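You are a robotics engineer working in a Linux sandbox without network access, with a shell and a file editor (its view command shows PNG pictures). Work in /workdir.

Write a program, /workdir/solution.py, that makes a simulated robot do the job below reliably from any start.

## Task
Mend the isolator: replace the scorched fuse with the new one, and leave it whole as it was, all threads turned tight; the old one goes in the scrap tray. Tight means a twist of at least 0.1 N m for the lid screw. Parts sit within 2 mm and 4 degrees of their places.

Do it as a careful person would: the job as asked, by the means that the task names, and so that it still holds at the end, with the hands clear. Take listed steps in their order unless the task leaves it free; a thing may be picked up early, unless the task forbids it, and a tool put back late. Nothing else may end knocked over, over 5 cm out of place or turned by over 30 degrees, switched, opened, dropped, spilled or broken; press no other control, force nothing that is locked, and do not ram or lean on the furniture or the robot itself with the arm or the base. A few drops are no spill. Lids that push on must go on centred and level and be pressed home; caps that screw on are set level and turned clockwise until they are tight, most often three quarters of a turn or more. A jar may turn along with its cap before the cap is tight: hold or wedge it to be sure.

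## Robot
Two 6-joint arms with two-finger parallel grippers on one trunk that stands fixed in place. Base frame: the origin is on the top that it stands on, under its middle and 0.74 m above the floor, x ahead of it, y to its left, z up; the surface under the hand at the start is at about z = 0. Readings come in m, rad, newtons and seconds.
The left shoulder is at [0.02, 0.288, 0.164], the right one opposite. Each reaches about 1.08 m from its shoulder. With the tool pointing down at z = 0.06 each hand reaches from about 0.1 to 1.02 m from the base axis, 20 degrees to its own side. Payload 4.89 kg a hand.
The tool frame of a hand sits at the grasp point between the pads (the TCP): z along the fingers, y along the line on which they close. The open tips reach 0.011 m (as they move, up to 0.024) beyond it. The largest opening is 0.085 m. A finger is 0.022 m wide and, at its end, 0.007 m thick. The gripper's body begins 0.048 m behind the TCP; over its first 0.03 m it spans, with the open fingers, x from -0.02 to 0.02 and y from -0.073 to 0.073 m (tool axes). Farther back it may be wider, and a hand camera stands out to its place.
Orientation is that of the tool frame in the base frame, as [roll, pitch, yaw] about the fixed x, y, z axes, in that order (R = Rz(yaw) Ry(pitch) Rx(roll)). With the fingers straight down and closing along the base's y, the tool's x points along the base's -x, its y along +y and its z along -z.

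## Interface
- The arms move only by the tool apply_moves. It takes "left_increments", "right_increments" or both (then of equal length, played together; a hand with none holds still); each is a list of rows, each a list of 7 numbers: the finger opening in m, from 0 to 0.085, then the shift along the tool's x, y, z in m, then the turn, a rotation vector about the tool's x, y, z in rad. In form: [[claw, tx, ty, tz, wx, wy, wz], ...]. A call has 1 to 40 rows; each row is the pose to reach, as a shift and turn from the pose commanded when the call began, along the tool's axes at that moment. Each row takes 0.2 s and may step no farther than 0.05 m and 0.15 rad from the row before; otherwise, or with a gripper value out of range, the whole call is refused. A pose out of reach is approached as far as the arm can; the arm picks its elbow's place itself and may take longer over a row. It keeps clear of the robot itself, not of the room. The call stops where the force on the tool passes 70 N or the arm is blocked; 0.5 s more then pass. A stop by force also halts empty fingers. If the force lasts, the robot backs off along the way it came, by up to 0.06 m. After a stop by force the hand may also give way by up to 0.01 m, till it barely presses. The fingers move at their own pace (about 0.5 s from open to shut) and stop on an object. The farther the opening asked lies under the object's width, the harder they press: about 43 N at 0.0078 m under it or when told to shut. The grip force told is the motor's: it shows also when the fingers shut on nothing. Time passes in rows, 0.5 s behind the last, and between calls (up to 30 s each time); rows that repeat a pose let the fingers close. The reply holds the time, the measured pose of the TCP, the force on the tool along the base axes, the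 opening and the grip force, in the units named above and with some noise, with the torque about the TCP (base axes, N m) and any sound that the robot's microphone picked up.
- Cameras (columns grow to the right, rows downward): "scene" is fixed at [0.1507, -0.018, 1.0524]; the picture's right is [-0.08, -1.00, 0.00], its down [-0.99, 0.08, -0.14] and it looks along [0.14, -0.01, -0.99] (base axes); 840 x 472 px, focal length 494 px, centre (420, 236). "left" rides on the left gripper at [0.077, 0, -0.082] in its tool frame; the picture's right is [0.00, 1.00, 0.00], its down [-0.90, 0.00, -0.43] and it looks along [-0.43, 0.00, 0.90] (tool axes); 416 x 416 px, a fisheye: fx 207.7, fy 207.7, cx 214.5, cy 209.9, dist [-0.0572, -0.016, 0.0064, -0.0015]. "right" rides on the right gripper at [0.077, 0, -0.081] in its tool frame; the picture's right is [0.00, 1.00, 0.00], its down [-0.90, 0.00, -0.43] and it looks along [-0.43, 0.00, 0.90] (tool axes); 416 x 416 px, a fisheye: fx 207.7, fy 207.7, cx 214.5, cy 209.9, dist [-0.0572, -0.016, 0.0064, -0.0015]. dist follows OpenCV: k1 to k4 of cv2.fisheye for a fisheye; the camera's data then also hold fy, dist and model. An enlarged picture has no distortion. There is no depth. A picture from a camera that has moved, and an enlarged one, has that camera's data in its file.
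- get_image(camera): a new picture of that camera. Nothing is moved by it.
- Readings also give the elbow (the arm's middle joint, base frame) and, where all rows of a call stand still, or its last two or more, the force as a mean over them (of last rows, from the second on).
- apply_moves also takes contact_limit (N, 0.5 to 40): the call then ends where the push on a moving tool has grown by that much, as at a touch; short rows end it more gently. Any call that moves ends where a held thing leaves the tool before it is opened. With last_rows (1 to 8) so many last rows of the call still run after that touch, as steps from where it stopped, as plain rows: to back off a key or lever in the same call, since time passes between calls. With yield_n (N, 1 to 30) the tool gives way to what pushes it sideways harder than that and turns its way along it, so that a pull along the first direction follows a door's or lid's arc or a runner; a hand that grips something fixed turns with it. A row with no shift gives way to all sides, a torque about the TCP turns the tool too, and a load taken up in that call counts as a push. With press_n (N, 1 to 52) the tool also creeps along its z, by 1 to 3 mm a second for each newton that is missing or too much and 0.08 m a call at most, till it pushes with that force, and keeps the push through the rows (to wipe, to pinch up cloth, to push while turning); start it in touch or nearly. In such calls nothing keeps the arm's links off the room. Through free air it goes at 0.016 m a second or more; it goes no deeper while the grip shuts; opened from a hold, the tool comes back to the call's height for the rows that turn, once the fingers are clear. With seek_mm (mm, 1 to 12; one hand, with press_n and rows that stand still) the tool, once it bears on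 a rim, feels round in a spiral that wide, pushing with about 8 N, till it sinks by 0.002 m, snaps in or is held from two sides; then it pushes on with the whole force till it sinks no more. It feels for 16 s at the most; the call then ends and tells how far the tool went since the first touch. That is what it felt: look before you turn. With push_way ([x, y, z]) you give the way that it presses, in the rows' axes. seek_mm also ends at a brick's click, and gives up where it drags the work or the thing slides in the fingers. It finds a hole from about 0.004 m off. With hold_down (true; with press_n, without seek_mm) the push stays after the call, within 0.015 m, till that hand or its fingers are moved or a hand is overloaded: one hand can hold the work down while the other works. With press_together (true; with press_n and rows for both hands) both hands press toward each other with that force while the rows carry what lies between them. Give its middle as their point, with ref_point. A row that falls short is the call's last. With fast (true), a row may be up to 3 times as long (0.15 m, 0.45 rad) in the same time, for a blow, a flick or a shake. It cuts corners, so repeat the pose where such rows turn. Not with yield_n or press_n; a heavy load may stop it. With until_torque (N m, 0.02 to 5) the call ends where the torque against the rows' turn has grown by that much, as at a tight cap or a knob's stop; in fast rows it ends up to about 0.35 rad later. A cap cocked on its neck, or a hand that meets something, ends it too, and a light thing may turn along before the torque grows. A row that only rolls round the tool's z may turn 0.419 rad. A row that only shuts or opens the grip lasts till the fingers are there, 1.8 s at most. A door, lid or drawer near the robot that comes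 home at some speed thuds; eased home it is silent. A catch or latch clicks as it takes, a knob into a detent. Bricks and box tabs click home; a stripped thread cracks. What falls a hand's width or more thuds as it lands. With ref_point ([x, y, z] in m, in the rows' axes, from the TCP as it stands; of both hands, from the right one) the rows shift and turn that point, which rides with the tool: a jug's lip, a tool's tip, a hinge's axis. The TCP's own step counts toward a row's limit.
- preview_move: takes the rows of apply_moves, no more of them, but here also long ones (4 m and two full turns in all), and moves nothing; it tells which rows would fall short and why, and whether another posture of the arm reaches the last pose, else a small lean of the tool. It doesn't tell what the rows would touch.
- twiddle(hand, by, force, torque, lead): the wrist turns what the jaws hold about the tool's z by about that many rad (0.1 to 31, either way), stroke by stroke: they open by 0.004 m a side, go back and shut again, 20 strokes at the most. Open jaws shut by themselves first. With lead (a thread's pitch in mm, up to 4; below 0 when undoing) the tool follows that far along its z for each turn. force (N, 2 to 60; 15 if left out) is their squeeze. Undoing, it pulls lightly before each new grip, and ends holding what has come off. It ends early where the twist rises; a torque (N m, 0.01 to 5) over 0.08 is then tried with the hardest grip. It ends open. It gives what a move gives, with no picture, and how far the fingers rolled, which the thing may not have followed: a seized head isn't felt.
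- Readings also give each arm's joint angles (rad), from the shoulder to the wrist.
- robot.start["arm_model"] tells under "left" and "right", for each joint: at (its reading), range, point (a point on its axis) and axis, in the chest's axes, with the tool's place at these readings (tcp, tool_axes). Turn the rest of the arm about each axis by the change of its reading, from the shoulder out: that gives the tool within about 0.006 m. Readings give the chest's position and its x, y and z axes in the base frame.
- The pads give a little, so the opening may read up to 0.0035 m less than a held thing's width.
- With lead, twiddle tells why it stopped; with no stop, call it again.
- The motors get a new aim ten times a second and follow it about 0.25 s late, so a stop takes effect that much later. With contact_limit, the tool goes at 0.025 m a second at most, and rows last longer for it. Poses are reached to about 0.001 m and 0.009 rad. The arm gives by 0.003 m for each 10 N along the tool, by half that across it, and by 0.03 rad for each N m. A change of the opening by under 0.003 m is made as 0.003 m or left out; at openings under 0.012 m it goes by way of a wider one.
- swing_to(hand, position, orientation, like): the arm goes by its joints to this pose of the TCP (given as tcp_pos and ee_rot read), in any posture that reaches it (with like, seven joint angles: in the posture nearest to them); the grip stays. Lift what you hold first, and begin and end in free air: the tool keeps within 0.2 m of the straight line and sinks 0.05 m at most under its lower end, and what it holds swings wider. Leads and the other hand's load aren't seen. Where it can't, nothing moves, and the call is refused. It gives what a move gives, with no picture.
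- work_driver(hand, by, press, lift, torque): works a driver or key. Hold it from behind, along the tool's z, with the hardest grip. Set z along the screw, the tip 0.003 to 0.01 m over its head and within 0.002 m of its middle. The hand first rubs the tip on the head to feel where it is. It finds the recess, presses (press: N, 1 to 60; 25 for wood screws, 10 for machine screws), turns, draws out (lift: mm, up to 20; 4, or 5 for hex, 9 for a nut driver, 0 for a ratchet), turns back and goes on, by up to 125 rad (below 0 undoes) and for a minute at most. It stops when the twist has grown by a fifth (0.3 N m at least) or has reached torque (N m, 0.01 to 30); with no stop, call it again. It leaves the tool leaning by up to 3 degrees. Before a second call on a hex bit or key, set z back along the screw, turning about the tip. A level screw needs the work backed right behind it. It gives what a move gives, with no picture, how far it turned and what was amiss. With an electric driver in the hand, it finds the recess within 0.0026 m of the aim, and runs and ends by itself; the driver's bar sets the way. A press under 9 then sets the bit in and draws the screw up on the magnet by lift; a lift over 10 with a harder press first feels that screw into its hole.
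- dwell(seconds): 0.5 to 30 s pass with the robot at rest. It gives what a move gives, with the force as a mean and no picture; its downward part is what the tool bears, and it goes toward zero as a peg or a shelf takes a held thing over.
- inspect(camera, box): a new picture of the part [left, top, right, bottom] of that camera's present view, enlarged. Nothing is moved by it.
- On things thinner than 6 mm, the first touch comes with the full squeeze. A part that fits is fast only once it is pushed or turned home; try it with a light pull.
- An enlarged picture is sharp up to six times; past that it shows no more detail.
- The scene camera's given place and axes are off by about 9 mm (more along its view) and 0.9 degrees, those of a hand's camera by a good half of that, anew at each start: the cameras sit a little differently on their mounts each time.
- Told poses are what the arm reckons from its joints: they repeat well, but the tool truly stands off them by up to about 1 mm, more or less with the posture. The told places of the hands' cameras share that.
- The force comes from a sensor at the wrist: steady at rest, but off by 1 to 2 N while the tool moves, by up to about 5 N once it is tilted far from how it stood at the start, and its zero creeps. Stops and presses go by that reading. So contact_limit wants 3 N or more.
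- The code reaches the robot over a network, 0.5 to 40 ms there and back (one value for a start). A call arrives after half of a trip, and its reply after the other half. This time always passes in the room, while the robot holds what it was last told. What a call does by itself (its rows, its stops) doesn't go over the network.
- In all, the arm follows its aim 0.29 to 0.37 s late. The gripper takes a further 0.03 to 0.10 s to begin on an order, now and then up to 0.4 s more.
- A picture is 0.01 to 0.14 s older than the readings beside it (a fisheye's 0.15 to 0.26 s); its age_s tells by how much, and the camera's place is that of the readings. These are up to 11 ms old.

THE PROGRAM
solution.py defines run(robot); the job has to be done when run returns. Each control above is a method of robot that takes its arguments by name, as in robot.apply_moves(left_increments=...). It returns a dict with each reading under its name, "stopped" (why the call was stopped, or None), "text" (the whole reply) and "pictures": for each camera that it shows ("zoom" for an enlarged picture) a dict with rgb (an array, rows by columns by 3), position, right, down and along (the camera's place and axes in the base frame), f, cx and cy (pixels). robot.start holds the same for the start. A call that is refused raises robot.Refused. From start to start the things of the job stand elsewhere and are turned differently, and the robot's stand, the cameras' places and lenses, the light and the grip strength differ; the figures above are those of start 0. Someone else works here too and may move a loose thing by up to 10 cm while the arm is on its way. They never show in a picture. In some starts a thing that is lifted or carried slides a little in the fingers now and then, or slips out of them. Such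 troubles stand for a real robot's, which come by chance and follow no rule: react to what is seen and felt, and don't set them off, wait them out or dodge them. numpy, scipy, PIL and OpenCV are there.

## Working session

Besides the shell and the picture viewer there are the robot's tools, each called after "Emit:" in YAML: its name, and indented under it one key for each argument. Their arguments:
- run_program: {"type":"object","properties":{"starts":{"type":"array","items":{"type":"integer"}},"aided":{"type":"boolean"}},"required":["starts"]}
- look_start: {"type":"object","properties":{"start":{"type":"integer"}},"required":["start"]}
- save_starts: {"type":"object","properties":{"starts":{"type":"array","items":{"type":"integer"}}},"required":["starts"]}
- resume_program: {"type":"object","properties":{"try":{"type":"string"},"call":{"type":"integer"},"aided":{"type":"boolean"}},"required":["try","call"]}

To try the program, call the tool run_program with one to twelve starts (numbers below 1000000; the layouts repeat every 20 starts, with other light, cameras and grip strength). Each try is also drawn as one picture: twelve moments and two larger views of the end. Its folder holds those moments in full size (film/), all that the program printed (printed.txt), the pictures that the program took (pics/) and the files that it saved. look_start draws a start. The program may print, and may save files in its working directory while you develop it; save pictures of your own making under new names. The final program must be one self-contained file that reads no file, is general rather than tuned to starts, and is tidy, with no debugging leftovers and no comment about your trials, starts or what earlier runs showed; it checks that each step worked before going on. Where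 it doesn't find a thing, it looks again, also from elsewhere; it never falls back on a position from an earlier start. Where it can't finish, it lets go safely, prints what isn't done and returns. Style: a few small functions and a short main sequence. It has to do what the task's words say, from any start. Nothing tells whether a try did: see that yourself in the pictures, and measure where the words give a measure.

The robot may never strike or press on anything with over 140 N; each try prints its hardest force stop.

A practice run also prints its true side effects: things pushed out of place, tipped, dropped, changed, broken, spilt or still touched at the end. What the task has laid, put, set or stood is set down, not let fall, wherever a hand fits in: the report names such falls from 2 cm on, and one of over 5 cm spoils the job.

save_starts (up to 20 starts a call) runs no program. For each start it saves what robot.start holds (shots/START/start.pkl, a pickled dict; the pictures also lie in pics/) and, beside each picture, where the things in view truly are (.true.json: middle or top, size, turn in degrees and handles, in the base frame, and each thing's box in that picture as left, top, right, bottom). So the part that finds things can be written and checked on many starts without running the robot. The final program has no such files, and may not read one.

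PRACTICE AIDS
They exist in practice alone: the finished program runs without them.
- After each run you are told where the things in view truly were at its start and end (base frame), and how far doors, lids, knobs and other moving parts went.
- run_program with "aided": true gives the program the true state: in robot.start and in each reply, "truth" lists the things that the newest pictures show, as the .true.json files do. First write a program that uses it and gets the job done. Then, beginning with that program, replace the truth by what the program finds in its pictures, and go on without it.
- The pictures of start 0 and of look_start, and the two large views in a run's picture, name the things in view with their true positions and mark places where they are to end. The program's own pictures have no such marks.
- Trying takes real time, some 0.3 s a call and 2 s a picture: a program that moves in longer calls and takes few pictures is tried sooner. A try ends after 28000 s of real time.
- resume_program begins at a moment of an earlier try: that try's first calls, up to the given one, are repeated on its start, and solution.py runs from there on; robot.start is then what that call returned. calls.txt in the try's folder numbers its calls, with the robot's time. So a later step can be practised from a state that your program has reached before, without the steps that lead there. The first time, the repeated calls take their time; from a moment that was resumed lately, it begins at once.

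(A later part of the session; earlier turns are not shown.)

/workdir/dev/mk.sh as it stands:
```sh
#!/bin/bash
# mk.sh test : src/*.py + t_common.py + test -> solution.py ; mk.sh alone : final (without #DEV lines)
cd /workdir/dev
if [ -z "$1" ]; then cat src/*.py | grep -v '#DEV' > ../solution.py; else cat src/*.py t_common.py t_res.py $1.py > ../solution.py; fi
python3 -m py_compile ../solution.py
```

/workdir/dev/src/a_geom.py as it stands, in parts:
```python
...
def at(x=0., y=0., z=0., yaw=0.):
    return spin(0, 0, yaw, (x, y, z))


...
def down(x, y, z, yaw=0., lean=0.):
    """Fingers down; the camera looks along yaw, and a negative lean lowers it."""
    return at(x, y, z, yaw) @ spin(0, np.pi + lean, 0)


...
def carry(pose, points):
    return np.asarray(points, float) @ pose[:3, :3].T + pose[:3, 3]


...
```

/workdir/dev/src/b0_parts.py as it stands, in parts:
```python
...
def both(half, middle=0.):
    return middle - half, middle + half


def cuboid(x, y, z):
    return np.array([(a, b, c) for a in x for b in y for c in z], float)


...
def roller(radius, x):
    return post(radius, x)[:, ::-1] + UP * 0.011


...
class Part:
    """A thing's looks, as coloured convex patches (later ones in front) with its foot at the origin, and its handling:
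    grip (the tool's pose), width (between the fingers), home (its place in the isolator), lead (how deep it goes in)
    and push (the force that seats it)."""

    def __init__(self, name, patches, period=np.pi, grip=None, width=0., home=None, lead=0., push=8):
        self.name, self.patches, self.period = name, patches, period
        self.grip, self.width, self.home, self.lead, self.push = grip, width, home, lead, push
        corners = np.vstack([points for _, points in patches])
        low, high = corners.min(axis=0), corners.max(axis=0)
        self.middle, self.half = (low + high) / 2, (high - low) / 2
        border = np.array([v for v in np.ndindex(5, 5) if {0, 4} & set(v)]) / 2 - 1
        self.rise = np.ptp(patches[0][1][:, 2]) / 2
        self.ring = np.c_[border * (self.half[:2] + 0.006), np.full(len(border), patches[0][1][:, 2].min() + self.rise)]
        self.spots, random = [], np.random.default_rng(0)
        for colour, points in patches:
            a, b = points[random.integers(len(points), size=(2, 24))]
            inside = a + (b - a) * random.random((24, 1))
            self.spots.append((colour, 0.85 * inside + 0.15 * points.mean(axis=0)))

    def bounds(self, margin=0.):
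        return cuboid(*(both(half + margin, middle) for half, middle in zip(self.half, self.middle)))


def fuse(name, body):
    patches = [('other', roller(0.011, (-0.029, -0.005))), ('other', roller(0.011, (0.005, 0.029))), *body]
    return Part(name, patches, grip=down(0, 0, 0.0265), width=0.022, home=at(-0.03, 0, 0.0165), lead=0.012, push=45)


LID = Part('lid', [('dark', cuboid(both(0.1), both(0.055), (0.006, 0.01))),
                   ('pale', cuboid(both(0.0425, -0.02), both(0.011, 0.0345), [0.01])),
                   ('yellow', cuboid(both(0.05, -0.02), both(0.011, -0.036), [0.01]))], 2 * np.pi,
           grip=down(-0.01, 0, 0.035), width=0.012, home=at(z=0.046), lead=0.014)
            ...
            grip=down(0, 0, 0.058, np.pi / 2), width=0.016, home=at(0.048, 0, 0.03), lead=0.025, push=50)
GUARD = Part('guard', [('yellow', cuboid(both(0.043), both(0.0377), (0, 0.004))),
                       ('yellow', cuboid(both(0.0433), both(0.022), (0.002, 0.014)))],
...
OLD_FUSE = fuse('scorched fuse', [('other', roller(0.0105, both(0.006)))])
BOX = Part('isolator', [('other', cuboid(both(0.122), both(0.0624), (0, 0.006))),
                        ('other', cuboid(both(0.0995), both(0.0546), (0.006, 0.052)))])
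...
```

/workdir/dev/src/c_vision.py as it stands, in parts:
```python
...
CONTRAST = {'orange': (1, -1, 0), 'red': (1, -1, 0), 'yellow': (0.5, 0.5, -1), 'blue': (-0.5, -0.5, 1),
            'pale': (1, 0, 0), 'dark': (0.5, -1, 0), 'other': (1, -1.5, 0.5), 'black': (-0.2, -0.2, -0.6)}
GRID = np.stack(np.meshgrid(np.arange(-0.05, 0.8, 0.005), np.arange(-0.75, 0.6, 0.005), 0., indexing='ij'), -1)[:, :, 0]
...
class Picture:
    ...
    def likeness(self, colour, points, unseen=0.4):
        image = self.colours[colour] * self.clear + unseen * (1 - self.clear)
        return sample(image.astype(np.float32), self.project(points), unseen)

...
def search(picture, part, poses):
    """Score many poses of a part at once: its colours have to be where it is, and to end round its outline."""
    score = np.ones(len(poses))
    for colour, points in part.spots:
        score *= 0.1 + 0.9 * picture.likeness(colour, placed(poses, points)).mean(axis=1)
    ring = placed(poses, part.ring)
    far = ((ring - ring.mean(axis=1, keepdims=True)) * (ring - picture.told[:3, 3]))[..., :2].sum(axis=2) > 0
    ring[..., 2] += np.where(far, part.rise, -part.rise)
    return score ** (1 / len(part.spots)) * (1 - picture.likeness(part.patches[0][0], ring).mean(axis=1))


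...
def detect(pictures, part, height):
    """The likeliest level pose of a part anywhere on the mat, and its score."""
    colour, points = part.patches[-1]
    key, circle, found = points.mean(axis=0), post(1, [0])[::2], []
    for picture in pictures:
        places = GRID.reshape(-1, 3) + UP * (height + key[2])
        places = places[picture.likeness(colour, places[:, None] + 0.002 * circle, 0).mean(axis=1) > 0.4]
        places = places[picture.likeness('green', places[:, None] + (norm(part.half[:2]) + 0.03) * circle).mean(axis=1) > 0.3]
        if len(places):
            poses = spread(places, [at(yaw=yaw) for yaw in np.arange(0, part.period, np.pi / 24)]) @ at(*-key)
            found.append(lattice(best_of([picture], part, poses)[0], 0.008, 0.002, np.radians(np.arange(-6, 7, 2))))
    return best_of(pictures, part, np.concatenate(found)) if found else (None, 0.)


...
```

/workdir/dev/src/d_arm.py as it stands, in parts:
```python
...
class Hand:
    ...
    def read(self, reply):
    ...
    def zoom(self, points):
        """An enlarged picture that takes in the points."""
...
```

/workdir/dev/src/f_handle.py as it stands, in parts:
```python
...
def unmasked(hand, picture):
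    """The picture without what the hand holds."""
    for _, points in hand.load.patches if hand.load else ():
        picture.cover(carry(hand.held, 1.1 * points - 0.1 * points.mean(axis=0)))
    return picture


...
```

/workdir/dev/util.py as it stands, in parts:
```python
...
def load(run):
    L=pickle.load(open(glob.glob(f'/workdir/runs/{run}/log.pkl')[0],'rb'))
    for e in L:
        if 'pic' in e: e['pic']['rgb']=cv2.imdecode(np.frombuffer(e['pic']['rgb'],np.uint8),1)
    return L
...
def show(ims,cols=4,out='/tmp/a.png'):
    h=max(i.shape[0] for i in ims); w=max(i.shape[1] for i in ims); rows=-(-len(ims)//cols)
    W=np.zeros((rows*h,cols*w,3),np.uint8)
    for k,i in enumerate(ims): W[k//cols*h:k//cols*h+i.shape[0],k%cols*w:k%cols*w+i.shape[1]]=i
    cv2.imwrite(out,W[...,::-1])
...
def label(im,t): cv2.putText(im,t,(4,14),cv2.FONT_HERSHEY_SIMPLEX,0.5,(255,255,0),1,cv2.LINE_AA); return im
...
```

```bash
cd /workdir/dev; cat src/f_handle.py src/g_driver.py src/h_job.py; cat t_common.py t_res.py t5.py util.py
```

```text
# ---------------------------------------------------------------- finding things

def note(bench, part, pose):
    """Record where a part rests; what is fitted in it goes along."""
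    if part is LID and LID in bench.fitted:
        part, pose = BOX, pose @ inv(LID.home)
    if part is DOCK:
        part, bench.where[DRIVER] = BLOCK, pose @ DRIVER.home
    bench.where[part] = pose
    if part is BOX:
        bench.where.update({inner: pose @ inner.home for inner in bench.fitted})


def landmark(bench, part):
    """What to look at to locate a part, and where that was seen last."""
    if part is BOX or part in bench.fitted:
        part = LID if LID in bench.fitted else BOX
    return part, bench.where.get(part)


def unmasked(hand, picture):
    """The picture without what the hand holds."""
    for _, points in hand.load.patches if hand.load else ():
        picture.cover(carry(hand.held, 1.1 * points - 0.1 * points.mean(axis=0)))
    return picture


def sight(bench, part):
    """Measure a resting part from where the right hand is; False if it is not about where it was."""
    hand, (mark, guess) = bench.right, landmark(bench, part)
    picture = unmasked(hand, hand.zoom(carry(guess, mark.bounds(0.012))))
    LOG[-1].update(kind='sight', part=mark.name, guess=guess, load=hand.load and hand.load.name, held=hand.held) #DEV
    pose = locate(picture, mark, guess, 0.012, tilt=0.02 if mark is DRIVER else 1e-5)
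    print('   sight', mark.name, (pose - guess)[:2, 3] * 1e3, np.round([np.degrees(wrap(heading(pose) - heading(guess))), search(picture, mark, pose[None])[0], agreement(picture, mark.patches, pose)], 2)) #DEV
    if search(picture, mark, pose[None])[0] < 0.4 or agreement(picture, mark.patches, pose) < 0.45:
        return False
    note(bench, mark, pose)
    return True


def spot(bench, part, pictures):
    """Search whole pictures for a part; False if none shows it."""
    mark, last = landmark(bench, part)
    if mark in (DRIVER, BLOCK) and bench.right.load is not DRIVER:
        mark = DOCK
    height = LID.home[2, 3] if mark in bench.fitted else 0
    pose, score = detect([unmasked(bench.right, picture) for picture in pictures], mark, height)
    print('   spot', mark.name, None if pose is None else (pose[:3, 3], np.degrees(heading(pose))), score) #DEV
    if score < 0.55:
        return False
    if mark.period < 2 * np.pi and np.cos(heading(pose) - (-np.pi / 2 if last is None else heading(last))) < 0:
        pose = pose @ at(yaw=np.pi)
    note(bench, mark, pose)
    return True


def seek(bench, part):
    """Look for a part round the hand, then over the whole mat."""
    if not spot(bench, part, [bench.right.wide()]) and not spot(bench, part, bench.survey()):
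        raise Failed(f'the {part.name} is not to be seen')


def visit(bench, part, view):
    """Bring the right hand to the pose that view() gives for the part's place, and measure the part from there."""
    for _ in range(5):
        place = bench.where[part]
        bench.travel(bench.right, view(place))
        if not sight(bench, part):
            seek(bench, part)
        elif apart(place, bench.where[part]) < 0.008:
            return bench.where[part]
    raise Failed(f'the {part.name} is not to be made out')


def measure_camera(bench):
    """Find how the right camera sits on its mount, from four sides of the lid."""
    hand = bench.right
    for _ in range(3):
        pictures = bench.survey()
        for part in (LID, DRIVER):
            spot(bench, part, pictures) or seek(bench, part)
        lid, views = bench.where[LID], []
        for roll, z, side, ahead in ((2.4, 0.19, 0, 0.02), (0.8, 0.3, 0.12, 0), (-0.8, 0.3, -0.12, 0), (-2.4, 0.19, 0, 0.02)):
            yaw = arm_shape(1, down(*lid[:2, 3], z))[0] + roll
            poses = [at(*lid[:2, 3], z + extra, yaw) @ down(ahead, side * sign, 0) for extra in (0, 0.06, 0.12) for sign in (1, -1)]
            bench.travel(hand, bench.choose(hand, [(3 * pose[2, 3], [pose], pose) for pose in poses]))
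            views.append(hand.zoom(carry(lid, LID.ring)))
        mount, lid, error = calibrate(views, LID, lid)
        print('   cal', np.degrees(rotvec(mount)), mount[:3, 3] * 1e3, error) #DEV
        if error < 0.6:
            hand.mount = mount
            return note(bench, LID, lid)
    raise Failed('the camera could not be measured in')


def get_ready(bench):
    for hand in (bench.left, bench.right):
        hand.slide(raised(hand.pose, HIGH - hand.pose[2, 3]))
    bench.travel(bench.left, REST['left'])
    measure_camera(bench)
    pictures = bench.survey()
    for part in (DRIVER, TRAY, NEW_FUSE):
        spot(bench, part, pictures) or seek(bench, part)


# ---------------------------------------------------------------- taking and placing

def reversals(part):
    return [np.eye(4), at(yaw=np.pi)][:1 if part is DRIVER else 2]


def best_grip(bench, part, place):
    """The grip that leaves the arm room here and in the isolator, with the camera away from the left hand."""
    places = [place] + ([bench.where[BOX] @ part.home] if part in (LID, GUARD, PLUG) else [])
    grips = [turn @ part.grip for turn in reversals(part)]
    return bench.choose(bench.right, [(0.3 * (place @ grip)[1, 0] * (part is OLD_FUSE) + 0.1 * abs(twist(place @ grip)),
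                                       [each @ grip for each in places], grip) for grip in grips], [part])


def twist(pose):
    shape = arm_shape(1, pose)
    return shape[1] if shape else np.pi


def grasp(bench, part):
    """Close the right hand on a part."""
    hand = bench.right
    for _ in range(4):
        hand.claw = part.width + (0.028 if part is DRIVER else 0.014)
        place = visit(bench, part, lambda place: raised(place @ best_grip(bench, part, place), 0.11))
        goal = place @ best_grip(bench, part, place)
        hand.settle(raised(goal, 0.035))
        if hand.slide(goal, step=0.005, rest=1, contact_limit=6):
            opening = hand.claw
            hand.jaws(0)
            st(hand, 'grasp') #DEV
            if abs(hand.gap - part.width) < 0.003:
                shift = (inv(hand.pose) @ goal)[:3, 3]
                hand.load, hand.hold = part, at(shift[0], 0, shift[2]) @ inv(goal) @ place
                return
            hand.jaws(opening)
        hand.slide(raised(hand.pose, 0.06))
    raise Failed(f'the {part.name} could not be gripped')


def release(bench):
    """Let go of the load where it rests, and rise."""
    hand = bench.right
    part, hand.load = hand.load, None
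    hand.jaws(part.width + (0.028 if part is DRIVER else 0.014))
    hand.slide(raised(hand.pose, 0.06), step=0.02)


def hold_down(bench):
    """Press the isolator on the bench with the left hand's fingertips."""
    hand, box = bench.left, bench.where[BOX]
    spots = [at(-0.028, 0, 0.072)] if LID in bench.fitted else [at(yaw=end) @ at(-0.094, 0, 0.052) for end in (0, np.pi)]
    poses = [(abs(yaw), box @ place @ down(0, 0, 0.003, yaw, -0.6) @ at(z=-0.024)) for place in spots for yaw in np.arange(-3, 4) * 0.4]
    goal = bench.choose(hand, [(0.3 * cost, [pose, raised(pose, 0.02) @ at(z=-0.1)], pose) for cost, pose in poses], [BOX, *bench.fitted])
    hand.jaws(0)
    bench.travel(hand, raised(goal, 0.02) @ at(z=-0.1))
    hand.slide(raised(goal, 0.02))
    hand.slide(raised(goal, -0.012), step=0.004, contact_limit=5)
    st(hand, 'hold touch'); print('   ', (hand.pose - goal)[:3, 3] * 1e3) #DEV
    if not hand.stopped or hand.pose[2, 3] > goal[2, 3] + 0.008:
        raise Failed('the isolator could not be held down')
    hand.press(45, hold_down=True)


def withdraw_left(bench):
    hand = bench.left
    hand.slide(raised(hand.pose, 0.03), step=0.01)
    hand.slide(hand.pose @ at(z=-0.1))
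    bench.travel(hand, REST['left'])


def take(bench, part):
    """Pick a part up; the isolator is held down against one that sits tight in it."""
    hand = bench.right
    grasp(bench, part)
    clear = raised(hand.pose, 0.018)
    if part in bench.fitted and not hand.slide(clear, step=0.002, contact_limit=7):
        if part is LID:
            raise Failed('the lid is still held by a screw')
        hold_down(bench)
        freed = hand.slide(clear, step=0.002)
        withdraw_left(bench)
        if not freed:
            raise Failed(f'the {part.name} does not come out')
    bench.fitted.discard(part)
    hand.slide(raised(clear, 0.065 if part is DRIVER else 0.035), step=0.02)


def lower(bench, place, lead=0., push=0):
    """Set the load at a place; gives how far above it the load came to rest."""
    hand = bench.right
    bench.travel(hand, raised(place, lead + 0.03) @ inv(hand.hold))
    hand.gauge()
    hand.settle(raised(place, lead + 0.004) @ inv(hand.hold), hand.hold[:3, 3])
    print('   settled', (hand.held - place)[:3, 3] * 1e3) #DEV
    hand.slide(raised(place, -0.004) @ inv(hand.hold), step=0.003, contact_limit=4)
    print('   touched', (hand.held - place)[:3, 3] * 1e3, hand.force) #DEV
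    if push:
        hand.press(8)
        print('   pressed', (hand.held - place)[:3, 3] * 1e3, hand.force) #DEV
        if push > 8 and hand.held[2, 3] < place[2, 3] + lead - 0.003:
            hand.press(push, rows=10)
            print('   pushed', (hand.held - place)[:3, 3] * 1e3, hand.force) #DEV
    return hand.held[2, 3] - place[2, 3]


def free_place(bench):
    """A bare place on the mat for the load, near the isolator."""
    hand, part = bench.right, bench.right.load
    points = GRID[40:130:4, 60:220:4].reshape(-1, 3)
    poses = spread(points, [at(yaw=heading(hand.held) + turn) for turn in (0, 0.6, -0.6)])
    footprint = np.einsum('nij,kj->nki', poses[:, :3, :3], np.vstack([part.ring, part.ring / 2])) + poses[:, None, :3, 3]
    room = bench.on_map(bench.free, footprint)
    for other, place in bench.where.items():
        if other is not part:
            distance = box_distance(footprint.reshape(-1, 3) * [1, 1, 0], at(z=-place[2, 3]) @ place, other.half + UP)
            room = np.minimum(room, distance.reshape(room.shape))
    cost = norm(poses[:, :2, 3] - bench.where[BOX][:2, 3], axis=1) - 8 * np.minimum(room.min(axis=1), 0.04)
    return bench.choose(hand, [(3 * cost[k], [poses[k] @ inv(hand.hold)], poses[k]) for k in np.argsort(cost)[:150]])


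def park(bench):
    """Set the load down on the mat."""
    hand = bench.right
    for _ in range(3):
        place = free_place(bench)
        if lower(bench, place, 0.01) < 0.004:
            bench.where[hand.load] = place
            return release(bench)
        hand.slide(raised(hand.pose, 0.04))
        bench.free[norm(GRID - place[:3, 3], axis=2) < 0.06] = 0
    raise Failed(f'there is no free place for the {hand.load.name}')


def remove(bench, part):
    take(bench, part)
    park(bench)


def scrap_old_fuse(bench):
    hand = bench.right
    take(bench, OLD_FUSE)

    def inside(tray):
        places = [tray @ at(0, 0, 0.004, yaw) for yaw in np.arange(4) * np.pi / 2]
        return bench.choose(hand, [(0.1 * abs(twist(place @ inv(hand.hold))), [place @ inv(hand.hold)], place) for place in places], [TRAY])
    place = inside(visit(bench, TRAY, lambda tray: raised(inside(tray), 0.13) @ inv(hand.hold)))
    if abs(lower(bench, place, 0.01)) > 0.005:
        raise Failed('the scorched fuse does not reach the bottom of the tray')
    bench.where[OLD_FUSE] = place
    release(bench)


def install(bench, part):
    """Put a part in its place in the isolator."""
    hand = bench.right
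    for _ in range(3):
        visit(bench, BOX, lambda box: raised(box @ best_grip(bench, LID, box), 0.14))
        take(bench, part)
        places = [bench.where[BOX] @ part.home @ turn for turn in reversals(part)[:2 if part is NEW_FUSE else 1]]
        place = bench.choose(hand, [(0.1 * abs(twist(place @ inv(hand.hold))), [place @ inv(hand.hold)], place) for place in places], [BOX])
        for _ in range(2):
            if lower(bench, place, part.lead, part.push) < 0.002:
                bench.fitted.add(part)
                note(bench, BOX, bench.where[BOX])
                return release(bench)
            hand.slide(raised(place, part.lead + 0.03) @ inv(hand.hold), step=0.01)
        park(bench)
    raise Failed(f'the {part.name} does not go home')


# ---------------------------------------------------------------- the screwdriver

def set_way(bench, inward):
    """Push the driver's bar over with a left finger: its green end in to drive in, its red end to drive out."""
    right, left = bench.right, bench.left
    bench.travel(right, at(0.3, -0.1, 0.135, np.pi / 2) @ inv(right.hold))
    right.gauge()
    right.slide(at(0.3, -0.1, 0.135, np.pi / 2) @ inv(right.hold))
    astride = down(0.3, -0.1, 0.232, -np.pi / 2, -1.0) @ at(z=-0.005)
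    left.claw = 0.085
    bench.travel(left, astride @ at(z=-0.15))
    if left.slide(astride, contact_limit=5):
        left.slide(at(x=0.023 if inward else -0.023) @ astride, step=0.002, rest=1, contact_limit=9)
        st(left, 'bar') #DEV
        left.slide(astride)
    left.slide(astride @ at(z=-0.15))
    bench.travel(left, REST['left'])


def aim(bench, end):
    """Feel and see where the bit's tip is, on the lid beside a screw; gives the driver's pose on the lid at the screw."""
    hand = bench.right

    def beside(box):
        places = [at(*carry(box, (end * 0.075, 0, 0.055)), yaw) for yaw in np.arange(12) * np.pi / 6]
        return bench.choose(hand, [(0.2 * abs(twist(place @ inv(hand.hold))), [place @ inv(hand.hold)], place) for place in places])
    place = beside(visit(bench, BOX, lambda box: raised(beside(box), 0.03) @ inv(hand.hold)))
    hand.gauge()
    hand.slide(raised(place, 0.01) @ inv(hand.hold))
    if hand.slide(raised(place, -0.01) @ inv(hand.hold), step=0.003, contact_limit=3.5):
        raise Failed('the bit does not meet the lid')
    print('   lid touch', (hand.held - place)[:3, 3] * 1e3) #DEV
    hand.hold = hand.hold @ at(z=place[2, 3] - hand.held[2, 3])
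    hand.slide(raised(hand.pose, 0.006), rest=1)
    picture = hand.zoom(carry(hand.held, post(0.015, (0, 0.02))))
    picture.cover(carry(hand.held, post(0.006, (0.045, 0.1))))
    LOG[-1].update(kind='tip', guess=hand.held) #DEV
    seen = fit(picture, BIT, lambda n: hand.held @ at(z=0.19) @ spin(*n, 0) @ at(z=-0.19), np.array([0.02, 0.02]), 0.004)
    print('   tip', (seen - hand.held)[:3, 3] * 1e3, agreement(picture, BIT, seen)) #DEV
    hand.hold = inv(hand.pose) @ seen
    sight(bench, BOX)
    return at(*carry(bench.where[BOX], (end * 0.088, 0, 0.055)), heading(place))


def run_screw(hand, screw, inward):
    """Press the bit on a screw, which runs the motor; True once the screw is tight, or free."""
    hand.slide(raised(hand.pose, 0.007))
    hand.slide(raised(screw, 0.012) @ inv(hand.hold), rest=1)
    hand.slide(screw @ inv(hand.hold), step=0.003, contact_limit=3.5)
    heights, done = [hand.held[2, 3] - screw[2, 3]], False
    print('   touch', (hand.held - screw)[:3, 3] * 1e3) #DEV
    while not done and len(heights) < 14:
        engaged = heights[-1] < 0.0068 if inward else min(heights) < 0.0032
        if not engaged and len(heights) > 5:
            break
        search_round = (0, 0), (0, 0), (1, 0), (-1, 0), (0, 1), (0, -1)
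        miss = (screw - hand.held)[:2, 3] + 0.0012 * np.array(search_round[len(heights)]) if not engaged else (0, 0)
        hand.press(10, at(*miss) @ hand.pose, rows=3)
        heights.append(hand.held[2, 3] - screw[2, 3])
        print('   run', (hand.held - screw)[:3, 3] * 1e3, hand.force, hand.moment) #DEV
        if inward:
            done = heights[-1] < 0.0025 and 'click' in hand.text
        else:
            done = len(heights) > 3 and heights[-1] > min(heights) + 0.002 and heights[-1] < heights[-3] + 0.0003
    hand.slide(raised(hand.pose, 0.025), step=0.005)
    return done


def stow_driver(bench):
    hand = bench.right
    for _ in range(3):
        block = visit(bench, BLOCK, lambda block: raised(block, 0.1) @ inv(hand.hold))
        hand.settle(raised(block, 0.076) @ inv(hand.hold), hand.hold[:3, 3], 0.0005)
        hand.slide(raised(block, 0.007) @ inv(hand.hold), step=0.005, contact_limit=8)
        print('   stow', (hand.held - block)[:3, 3] * 1e3, hand.force) #DEV
        if hand.held[2, 3] < 0.011:
            note(bench, DOCK, block)
            return release(bench)
        hand.slide(raised(block, 0.1) @ inv(hand.hold), step=0.01)
        aim(bench, 1)
    raise Failed('the screwdriver does not go into its block')


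def work_screws(bench, inward):
    """Tighten or undo both lid screws; undone, they stay in the lid's holes."""
    take(bench, DRIVER)
    set_way(bench, inward)
    for end in (1, -1):
        for attempt in range(4):
            if run_screw(bench.right, aim(bench, end), inward):
                break
            if attempt == 1:
                set_way(bench, inward)
        else:
            raise Failed('a lid screw does not turn')
    stow_driver(bench)


# ---------------------------------------------------------------- the job

STEPS = (('find the things', get_ready),
         ('pull the plug', remove, PLUG),
         ('undo the lid screws', work_screws, False),
         ('take the lid off', remove, LID),
         ('take the guard off', remove, GUARD),
         ('put the scorched fuse in the scrap tray', scrap_old_fuse),
         ('press the new fuse in', install, NEW_FUSE),
         ('put the guard back', install, GUARD),
         ('put the lid back', install, LID),
         ('tighten the lid screws', work_screws, True),
         ('press the plug home', install, PLUG))


def run(robot):
    bench = Bench(robot)
    for index, (name, step, *arguments) in enumerate(STEPS):
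        step(bench, *arguments)
    bench.travel(bench.right, REST['right'])


import pickle, sys, traceback
np.set_printoptions(precision=4, suppress=True, linewidth=200)
LOG=[]; TRUTH={}; TAG=['']
class Spy:
    def __init__(s,robot): s.r=robot; s.start=robot.start; s.Refused=robot.Refused; s.note(robot.start); s.t=0; s.n=0
    def note(s,r):
        if r.get('truth'):
            for n in {t['name'] for t in r['truth']}: TRUTH[n]=[t for t in r['truth'] if t['name']==n]
            s.last=r['truth']
    def __getattr__(s,n):
        f=getattr(s.r,n)
        def g(**k):
            r=f(**k); s.n+=1; s.t=r.get('time',s.t)
            if n in('get_image','inspect'): s.note(r)
            extra=[l for l in r['text'].split('\n') if not l.startswith(('left_','right_','chest','time','left joints allow','right joints allow'))]
            if n not in('get_image','inspect','preview_move') and extra: print(f'   [{s.n} t{s.t:.0f}]',' | '.join(e.replace('the force on the tool changed by as much as was asked','CONTACT')[:130] for e in extra))
            return r
        return g
_init=Picture.__init__
def _pinit(s,data,hand_pose,gap,mount):
    _init(s,data,hand_pose,gap,mount)
    LOG.append(dict(tag=TAG[0],pic=dict(data,rgb=cv2.imencode('.png',data['rgb'])[1].tobytes()),pose=hand_pose.copy(),gap=gap,mount=mount.copy(),truth=getattr(SPY,'last',None)))
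Picture.__init__=_pinit
def tag(t): TAG[0]=t
def tpose(n,z=0,k=0): t=TRUTH[n][k]; return at(*t['centre'][:2],z,np.radians(t['yaw']))
def tshow(*names):
    print('      T',[(t['name'][:12],t.get('centre'),t.get('yaw'),t.get('tilt'),t.get('now')) for t in SPY.last if any(n in t['name'] for n in names)])
def st(h,t=''): print(f'{t:12s} [{SPY.n} t{SPY.t:.0f}] {h.name[0]} p{h.pose[:3,3]} F{h.force} M{h.moment} gap {h.gap}')
def run(robot):
    global SPY
    SPY=Spy(robot)
    try: main(SPY)
    except Exception: traceback.print_exc(file=sys.stdout)
    finally: pickle.dump(LOG,open('log.pkl','wb'))
def resumed(robot,claw=0.):
    robot.start=dict(robot.start); robot.start['pictures']={n:robot.get_image(camera=n)['pictures'][n] for n in('left','right')}
    b=Bench(robot); b.right.claw=claw; return b
def ortho_(m): 
    m=np.array(m,float); m[:3,:3]=Rotation.from_matrix(m[:3,:3]).as_matrix(); return m
def main(robot):
    b=Bench(robot)
    for index,(name,step,*args) in enumerate(STEPS):
        print('==',name,SPY.n,round(SPY.t)); tag(name); step(b,*args)
    b.travel(b.right,REST['right']); print('== done',SPY.n,round(SPY.t))
import glob,pickle,sys
src=''.join(open(f).read() for f in sorted(glob.glob('/workdir/dev/src/*.py')))
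src='\n'.join(l for l in src.split('\n') if '#DEV' not in l)
exec(compile(src,'core','exec'))
PARTS={p.name:p for p in list(globals().values()) if isinstance(p,Part)}
np.set_printoptions(precision=4, suppress=True, linewidth=200)
def load(run):
    L=pickle.load(open(glob.glob(f'/workdir/runs/{run}/log.pkl')[0],'rb'))
    for e in L:
        if 'pic' in e: e['pic']['rgb']=cv2.imdecode(np.frombuffer(e['pic']['rgb'],np.uint8),1)
    return L
def truths(L):
    T={}
    for e in L:
        for t in e.get('truth') or []: T[t['name']]=t
    return T
def tpose(t,z=0): return at(*t['centre'][:2],z,np.radians(t['yaw']))
def ortho(pic,pose,z,hx,hy,res=0.00025,grid=0.01):
    xs,ys=np.arange(-hx,hx,res),np.arange(hy,-hy,-res); X,Y=np.meshgrid(xs,ys)
    u=pic.project(carry(pose,np.dstack([X,Y,np.full_like(X,z)]))).astype(np.float32)
    im=cv2.remap(pic.data['rgb'],u,None,cv2.INTER_LINEAR)
    if grid:
        for g in np.arange(-0.3,0.3,grid):
            c=(255,0,255) if abs(g/0.05-round(g/0.05))<1e-3 else (0,255,255)
            for h in np.arange(-0.3,0.3,grid):
                cv2.circle(im,(int(round((g+hx)/res)),int(round((hy-h)/res))),2 if abs(h)<1e-6 else 1,c,-1)
    return im
def show(ims,cols=4,out='/tmp/a.png'):
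    h=max(i.shape[0] for i in ims); w=max(i.shape[1] for i in ims); rows=-(-len(ims)//cols)
    W=np.zeros((rows*h,cols*w,3),np.uint8)
    for k,i in enumerate(ims): W[k//cols*h:k//cols*h+i.shape[0],k%cols*w:k%cols*w+i.shape[1]]=i
    cv2.imwrite(out,W[...,::-1])
def PIC(e,mount=np.eye(4)): return Picture(e['pic'],e['pose'],e['gap'],mount)
def draw(pic,patches,pose,k=2,reach=2.5):
    im=cv2.resize(pic.data['rgb'],None,fx=k,fy=k,interpolation=cv2.INTER_CUBIC)
    m=cv2.resize(pic.clear,None,fx=k,fy=k)<0.5; im[m]=im[m]*0.7+np.array([0,0,70])
    if pose is None: return im
    rim,n,g=edges(pic,patches,pose,reach)
    if not len(rim): return im
    err=misfit(pic,pose,rim,n,g); tol=max(1.2,0.0006*pic.pixels_per_metre(pose[:3,3]))
    for u,e in zip(pic.project(carry(pose,rim)),err):
        cv2.circle(im,tuple(int(round(((v+.5)*k-.5)*8)) for v in u),10,(0,255,0) if abs(e)<tol else (255,0,255),-1,cv2.LINE_AA,3)
    return im
def label(im,t): cv2.putText(im,t,(4,14),cv2.FONT_HERSHEY_SIMPLEX,0.5,(255,255,0),1,cv2.LINE_AA); return im
def wire(p,patches,pose,size=500):
    im=cv2.resize(p.data['rgb'],(size,size),interpolation=cv2.INTER_CUBIC); k=size/p.rgb.shape[0]
    for c,pts in patches:
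        h=cv2.convexHull((((p.project(carry(pose,pts))+.5)*k-.5)*8).astype(np.int32)); cv2.polylines(im,[h],True,(255,0,255),1,cv2.LINE_AA,3)
    return im
def dimfit(make,n0,views,steps,rounds=((8,3),(5,3),(3,3),(2.5,3))):
    """make(n)->patches; views: list of (pic, n->pose). Gauss-Newton on support distances."""
    n=np.array(n0,float); steps=np.array(steps,float)
    for reach,its in rounds:
        M=[]
        for p,pl in views:
            pa=make(n); ms=[]
            hull=[p.project(carry(pl(n),q)) for _,q in pa]
            rim,nr,g=edges(p,pa,pl(n),reach); ok=np.isfinite(g); rim,nr,g=rim[ok],nr[ok],g[ok]
            u=p.project(carry(pl(n),rim)); d=np.array([np.abs((h@nr.T).max(0)-(u*nr).sum(1))+ 99*np.array([abs(cv2.pointPolygonTest(cv2.convexHull(h.astype(np.float32)),(float(a),float(b)),True))>1.5 for a,b in u]) for h in hull])
            idx=d.argmin(0); M.append((u,nr,g,idx))
        def sd(h,u):
            H=cv2.convexHull(h.astype(np.float32))[:,0].astype(float); e=np.roll(H,-1,0)-H; N=e[:,::-1]*[1,-1]/(norm(e,axis=1,keepdims=True)+1e-9)
            return ((u[:,None]-H)*N).sum(-1).max(1)
        def err(v):
            out=[]; pa=make(v)
            for (p,pl),(u,nr,g,idx) in zip(views,M):
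                e=u+nr*(g-(u*nr).sum(1))[:,None]; r=np.zeros(len(u))
                for k,(_,q) in enumerate(pa):
                    if (idx==k).any(): r[idx==k]=sd(p.project(carry(pl(v),q)),e[idx==k])
                out.append(r/(1+(r/(reach/3))**2)**.5)
            return np.r_[np.concatenate(out),(v-n0)/steps*0.1]
        for _ in range(its):
            e0=err(n); J=np.array([(err(n+np.eye(len(n))[i]*steps[i]*0.2)-err(n-np.eye(len(n))[i]*steps[i]*0.2))/0.4 for i in range(len(n))]).T
            n=n-steps*np.linalg.lstsq(J,e0,rcond=None)[0]
    print('median',np.median(np.abs(err(n))),len(e0)); return n
```

View /workdir/start0/pics/000_scene.png

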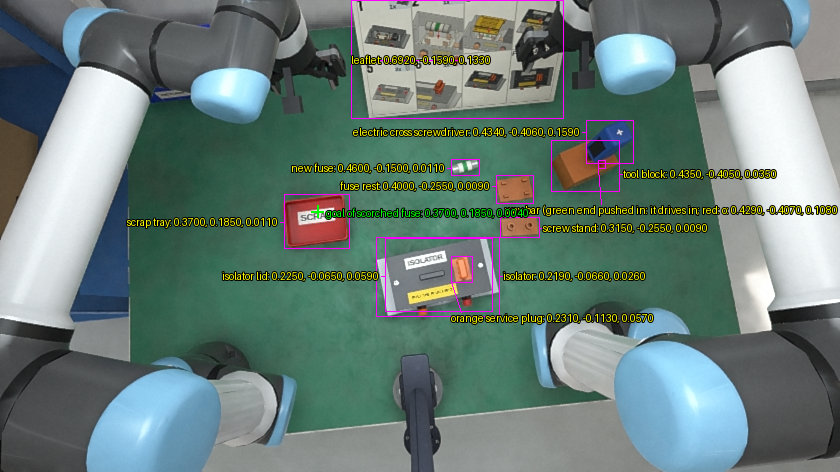

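```bash
cd /workdir; ls runs; ls runs/026_start0; ls shots | head -30; sed -e 's/np.float64//g' -e 's/; the commanded pose now.*//' runs/026_start0/printed.txt | cut -c1-150 | grep -n -A32 'scorched fuse in' 
```

```text
002_start9
003_start0
004_start0
005_start0
006_start0
007_start0
008_start0
009_start0
010_start0
011_start0
012_start0
013_start0
014_start0
015_start0
016_start0
017_start16
018_start0
018_start1
018_start12
018_start14
018_start16
018_start19
018_start6
018_start7
019_start0
020_start1
020_start12
020_start14
020_start16
020_start19
020_start6
020_start7
021_start0
022_start0
023_start0
024_start0
025_start0
026_start0
calls.txt
film
film.png
log.pkl
pics
printed.txt
solution.py
0
1
10
11
12
13
14
15
16
17
18
19
2
3
4
5
6
7
8
9
92:== put the scorched fuse in the scrap tray 183 299
93-   sight isolator [-0.0506  2.487 ] [-0.02  0.64  0.59]
94-   [191 t310] heard: pop
95-grasp        [191 t310] r p[ 0.2224 -0.0331  0.0433] F[-0.6 -0.7 -0.4] M[ 0.06 -0.11 -0.01] gap 0.0212
96-   gauge scorched fuse [0. 0. 0. 0. 0. 0.] [0.0, 0.0]
97-   sight scrap tray [ 0. -2.] [0.  0.8 0. ]
98-   spot scrap tray (array([0.367, 0.176, 0.   ]), (93.49999999999999)) 0.8486874734461303
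99-   sight scrap tray [  16.3645 -236.6408] [-0.86  0.8   0.  ]
100-   spot scrap tray (array([0.371, 0.177, 0.   ]), (99.49999999999999)) 0.8467363258050753
101-   sight scrap tray [-0.3238  7.0113] [-7.41  0.82  0.75]
102-   gauge scorched fuse [ 1.4242  1.9091 44.7652  0.0906 -3.26   -0.0985] [(0.58), (0.58)]
103-   settled [-0.1606  0.0507 14.132 ]
104-   [206 t331] stopped in row 7 (right hand): CONTACT
105-   touched [-0.0586  0.0932 -0.6653] [-0.4  0.1  1.1]
106-== press the new fuse in 208 334
107-   sight isolator [-0.0858 -2.599 ] [0.21 0.67 0.93]
108-   sight new fuse [0.6231 1.7217] [2.77 0.91 0.6 ]
109-grasp        [218 t350] r p[ 0.4598 -0.1506  0.0266] F[-0.4 -0.9  0.1] M[ 0.12 -0.07 -0.01] gap 0.0216
110-   gauge new fuse [-0.6284  1.1648 47.4187 -0.1416 -1.4082  0.1598] [(0.66), (0.58)]
111-   gauge new fuse [  0.6648  -0.3854 -12.4857  -0.1836  -0.2401   0.1537] [(0.26), (0.27)]
112-   settled [ 0.0242  0.1629 15.9833]
113-   [224 t358] stopped in row 6 (right hand): CONTACT
114-   touched [-0.0452 -0.04    5.6762] [-0.3  0.4 -2.5]
115-   pressed [-0.1513  0.4151  4.3781] [-2.2 -3.1  7.6]
116-   [226 t362] heard: snap
117-   pushed [ 0.002   1.4435 -3.5177] [-9.  -6.7 44.7]
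118-== put the guard back 228 366
119-   sight isolator [-0.3232  0.1743] [0.02 0.68 0.94]
120-   sight guard [-0.3295  1.8351] [-0.03  1.    0.71]
121-grasp        [238 t380] r p[0.2093 0.1518 0.0258] F[-0.8 -0.9  0.7] M[ 0.02 -0.17 -0.01] gap 0.044
122-   gauge guard [-1.6514  1.0773 -7.6789 -0.2906  0.0168  0.1295] [(0.79), (0.66)]
123-   gauge guard [-0.221   0.1176  8.7255  0.7808 -1.4154 -0.216 ] [(0.78), (0.68)]
124-   settled [ 0.1257  0.1624 15.7923]
```

```bash
cd /workdir/dev; python3 - <<'E'
import re
p='src/b0_parts.py'; s=open(p).read()
s=s.replace('''    """A thing's looks, as coloured convex patches (later ones in front) with its foot at the origin, and its handling:
    grip (the tool's pose), width (between the fingers), home (its place in the isolator), lead (how deep it goes in)
    and push (the force that seats it)."""

    def __init__(self, name, patches, period=np.pi, grip=None, width=0., home=None, lead=0., push=8):
        self.name, self.patches, self.period = name, patches, period
''','''    """A thing's shape, as coloured convex patches (later ones in front) with its foot at the origin, the marks that it
    is known by, and its handling: grip (the tool's pose), width (between the fingers), home (its place in the
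    isolator), lead (how deep it goes in) and push (the force that seats it)."""

    def __init__(self, name, patches, period=np.pi, marks=None, grip=None, width=0., home=None, lead=0., push=8):
        self.name, self.patches, self.period, self.marks = name, patches, period, marks or patches
''')
s=s.replace("        for colour, points in patches:\n            a, b","        for colour, points in self.marks:\n            a, b")
s=s.replace('''def fuse(name, body):
    patches = [('other', roller(0.011, (-0.029, -0.005))), ('other', roller(0.011, (0.005, 0.029))), *body]
    return Part(name, patches, grip''','''def fuse(name, patches, body):
    marks = [('other', roller(0.011, (-0.029, -0.005))), ('other', roller(0.011, (0.005, 0.029))), *body]
    return Part(name, patches, marks=marks, grip''')
s=s.replace("both(0.0425, -0.02), both(0.011, 0.0345)","both(0.0427, -0.02), both(0.0112, 0.034)").replace("both(0.05, -0.02), both(0.011, -0.036)","both(0.0502, -0.02), both(0.0112, -0.036)")
open(p,'w').write(s)
E
sed -i 's/0\.055)/0.056)/g' src/g_driver.py; grep -n "0.056" src/g_driver.py; ls /workdir/dev; ls /workdir/runs/026_start0/pics | head -60 | tr '\n' ' '
```

```text
27:        places = [at(*carry(box, (end * 0.075, 0, 0.056)), yaw) for yaw in np.arange(12) * np.pi / 6]
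44:    return at(*carry(bench.where[BOX], (end * 0.088, 0, 0.056)), heading(place))
e1.py
e10.py
e11.py
e12.py
e2.py
e3.py
e4.py
e5.py
e6.py
e7.py
e8.py
e9.py
kin.py
lib0.py
mk.sh
mont.py
src
t1.py
t2.py
t3.py
t4.py
t5.py
t_common.py
t_res.py
util.py
000_left.json 000_left.png 000_right.json 000_right.png 000_scene.json 000_scene.png 006_right.json 006_right.png 009_right.json 009_right.png 011_right.json 011_right.png 015_zoom.json 015_zoom.png 018_zoom.json 018_zoom.png 020_zoom.json 020_zoom.png 023_zoom.json 023_zoom.png 026_right.json 026_right.png 028_right.json 028_right.png 031_right.json 031_right.png 034_zoom.json 034_zoom.png 042_zoom.json 042_zoom.png 061_zoom.json 061_zoom.png 070_zoom.json 070_zoom.png 079_zoom.json 079_zoom.png 084_zoom.json 084_zoom.png 098_zoom.json 098_zoom.png 099_zoom.json 099_zoom.png 104_zoom.json 104_zoom.png 105_zoom.json 105_zoom.png 117_zoom.json 117_zoom.png 118_zoom.json 118_zoom.png 123_zoom.json 123_zoom.png 124_zoom.json 124_zoom.png 145_zoom.json 145_zoom.png 146_zoom.json 146_zoom.png 150_zoom.json 150_zoom.png 
```

```bash
cd /workdir/dev; cat > v1.py <<'E'
exec(open('util.py').read())
L=load('026_start0')
for i,e in enumerate(L): print(i,e['tag'][:22],e.get('kind'),e.get('part'),e['pic']['rgb'].shape[0])
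ims=[label(cv2.resize(e['pic']['rgb'],(300,300)),f"{i} {e.get('kind')} {e.get('part')}") for i,e in enumerate(L) if e.get('kind')]
show(ims,7)
E
python3 v1.py | tr '\n' ';'
```

```text
Traceback (most recent call last):
  File "/workdir/dev/v1.py", line 1, in <module>
    exec(open('util.py').read())
    ~~~~^^^^^^^^^^^^^^^^^^^^^^^^
  File "<string>", line 4, in <module>
  File "core", line 129, in <module>
TypeError: fuse() missing 1 required positional argument: 'body'
```

```bash
cd /workdir/dev; python3 - <<'E'
p='src/b0_parts.py'; s=open(p).read()
i=s.index("GUARD = Part("); j=s.index("BOX = Part(")
s=s[:i]+'''GUARD = Part('guard', [('yellow', cuboid(both(0.0435), both(0.0377), (0, 0.0045))),
                       ('yellow', cuboid(both(0.0435), both(0.0218), (0.002, 0.014)))],
             grip=down(0, 0, 0.0255), width=0.044, home=at(-0.03, 0, 0.03), lead=0.012)
NEW_FUSE = fuse('new fuse', [('other', roller(0.0108, (0.005, 0.0286))), ('green', roller(0.0106, both(0.005))),
                             ('pale', roller(0.0108, (-0.0286, -0.005)))],
                [('pale', roller(0.0105, (-0.014, -0.005))), ('pale', roller(0.0105, (0.005, 0.014)))])
OLD_FUSE = fuse('scorched fuse', [('other', roller(0.0108, both(0.0286)))], [('other', roller(0.0105, both(0.006)))])
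'''+s[j:]
open(p,'w').write(s)
p='src/c_vision.py'; s=open(p).read()
s=s.replace("'black': (-0.2, -0.2, -0.6)}","'black': (-0.2, -0.2, -0.6),\n            'green': (-1, 1.5, -0.5)}")
s=s.replace("colour, points = part.patches[-1]\n    key","colour, points = part.marks[-1]\n    key")
open(p,'w').write(s)
E
python3 v1.py | tr '\n' ';'
```

```text
0 find the things None None 416;1 find the things None None 416;2 find the things None None 416;3 find the things None None 416;4 find the things None None 416;5 find the things None None 416;6 find the things None None 416;7 find the things None None 416;8 find the things None None 416;9 find the things None None 416;10 pull the plug None None 416;11 pull the plug None None 416;12 pull the plug None None 416;13 undo the lid screws None None 416;14 undo the lid screws None None 416;15 undo the lid screws None None 416;16 undo the lid screws None None 416;17 undo the lid screws None None 416;18 undo the lid screws None None 416;19 undo the lid screws None None 416;20 undo the lid screws None None 416;21 undo the lid screws None None 416;22 undo the lid screws None None 416;23 undo the lid screws None None 416;24 undo the lid screws None None 416;25 undo the lid screws None None 416;26 undo the lid screws None None 416;27 undo the lid screws None None 416;28 undo the lid screws None None 416;29 take the lid off None None 416;30 take the lid off None None 416;31 take the lid off None None 416;32 take the guard off None None 416;33 take the guard off None None 416;34 take the guard off None None 416;35 put the scorched fuse  None None 416;36 put the scorched fuse  None None 416;37 put the scorched fuse  None None 416;38 put the scorched fuse  None None 416;39 put the scorched fuse  None None 416;40 put the scorched fuse  None None 416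;41 put the scorched fuse  None None 416;42 put the scorched fuse  None None 416;43 press the new fuse in None None 416;44 press the new fuse in None None 416;45 press the new fuse in None None 416;46 press the new fuse in None None 416;47 put the guard back None None 416;48 put the guard back None None 416;49 put the guard back None None 416;50 put the guard back None None 416;51 put the lid back None None 416;52 put the lid back None None 416;53 put the lid back None None 416;54 put the lid back None None 416;55 put the lid back None None 416;56 put the lid back None None 416;57 put the lid back None None 416;58 put the lid back None None 416;59 put the lid back None None 416;60 put the lid back None None 416;Traceback (most recent call last):
  File "/workdir/dev/v1.py", line 5, in <module>
    show(ims,7)
    ~~~~^^^^^^^
  File "<string>", line 29, in show
ValueError: max() iterable argument is empty
```

View /tmp/a.png

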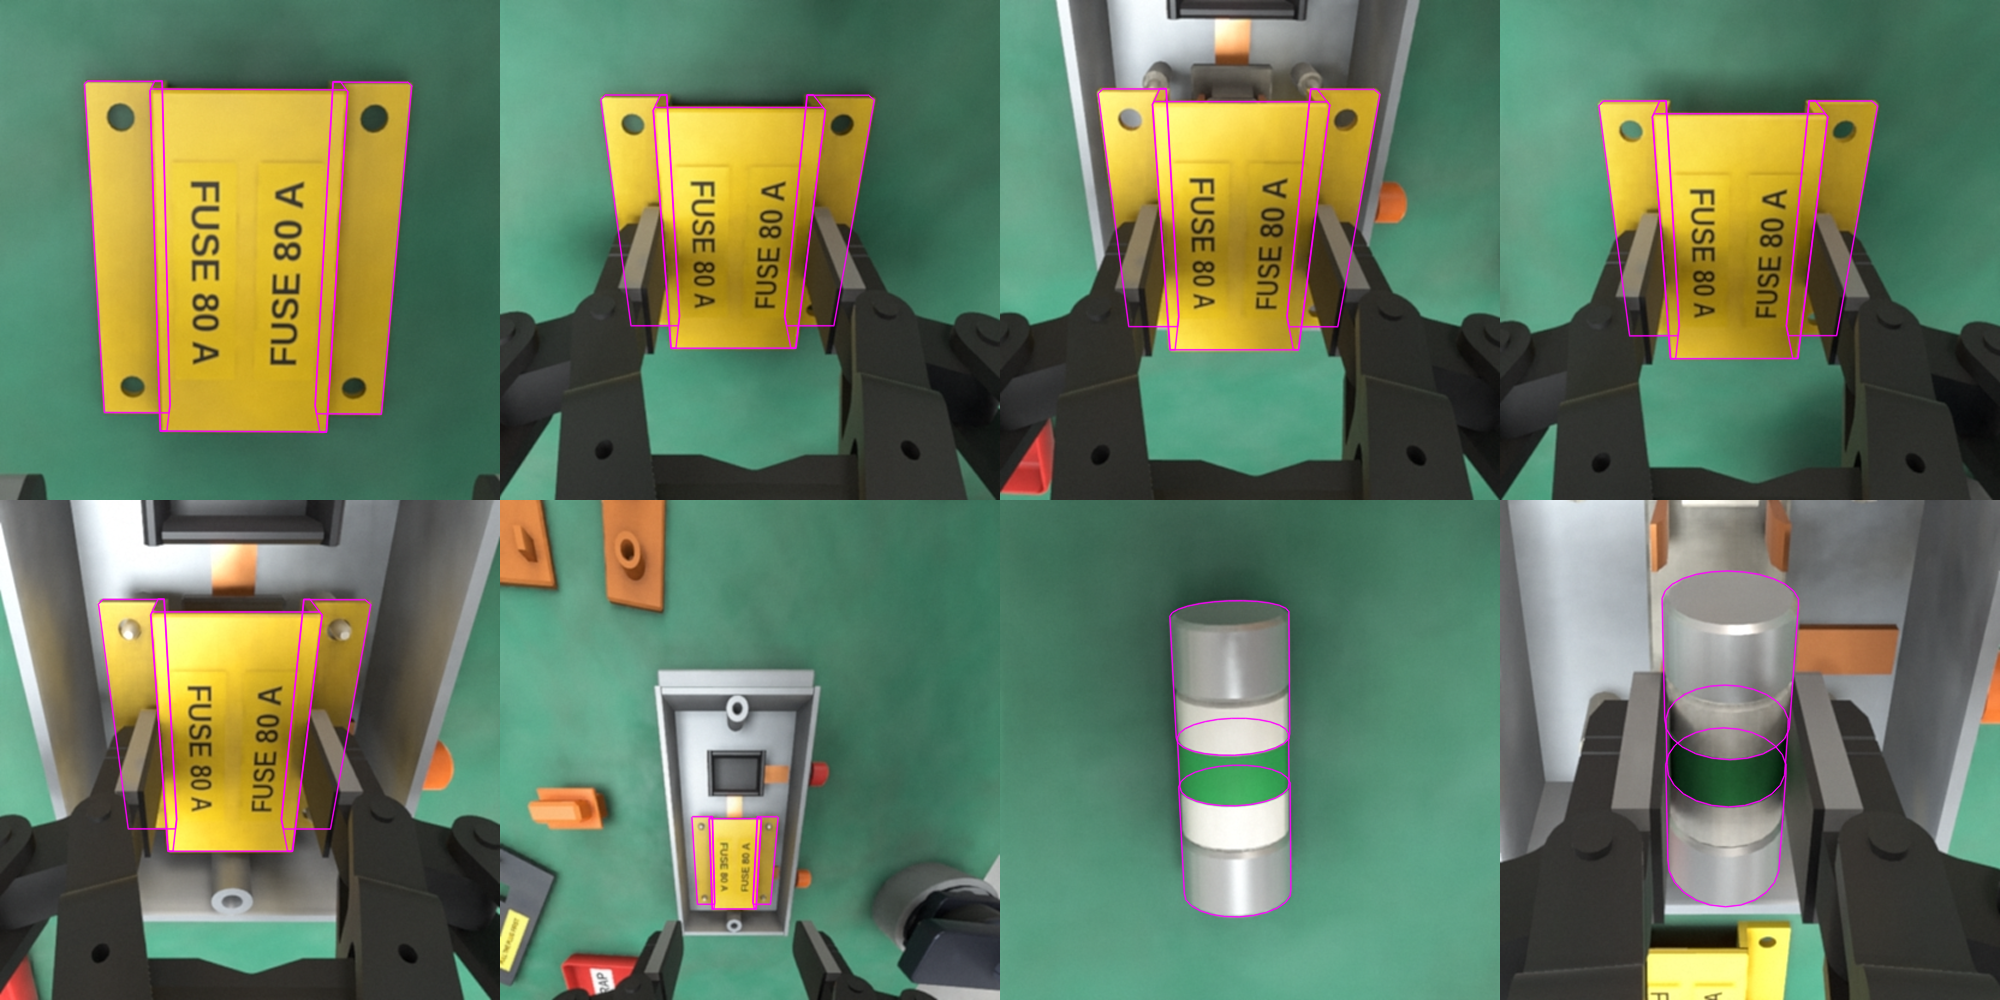

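```bash
cd /workdir/dev; python3 - <<'E'
p='src/b0_parts.py'; s=open(p).read()
i=s.index("GUARD = Part("); j=s.index("NEW_FUSE = ")
s=s[:i]+'''GUARD = Part('guard', [('yellow', cuboid(both(0.0435), both(half, side * middle), z)) for side in (1, -1) for half, middle, z in
                       ((0.009, 0.0287, (0, 0.0045)), (0.001, 0.0208, (0, 0.014)), (0.011, 0.0108, (0.0115, 0.014)))],
             marks=[('yellow', cuboid(both(0.0435), both(0.0377), (0, 0.0045)))],
             grip=down(0, 0, 0.0255), width=0.044, home=at(-0.03, 0, 0.03), lead=0.012)
'''+s[j:]
s=s.replace("self.rise = np.ptp(patches[0][1][:, 2]) / 2","self.rise = np.ptp(self.marks[0][1][:, 2]) / 2")
s=s.replace("np.full(len(border), patches[0][1][:, 2].min() + self.rise)]","np.full(len(border), self.marks[0][1][:, 2].min() + self.rise)]")
open(p,'w').write(s)
p='src/c_vision.py'; s=open(p).read()
s=s.replace("picture.likeness(part.patches[0][0], ring)","picture.likeness(part.marks[0][0], ring)")
open(p,'w').write(s)
p='src/f_handle.py'; s=open(p).read()
s=s.replace('''    picture = unmasked(hand, hand.zoom(carry(guess, mark.bounds(0.012))))
''','''    picture = unmasked(hand, hand.zoom(carry(guess, mark.bounds(0.012))))
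    if mark is NEW_FUSE and (inv(guess) @ picture.told)[0, 3] > 0:
        guess = guess @ at(yaw=np.pi)
''')
open(p,'w').write(s)
E
./mk.sh t5 && echo ok
```

```text
ok
```

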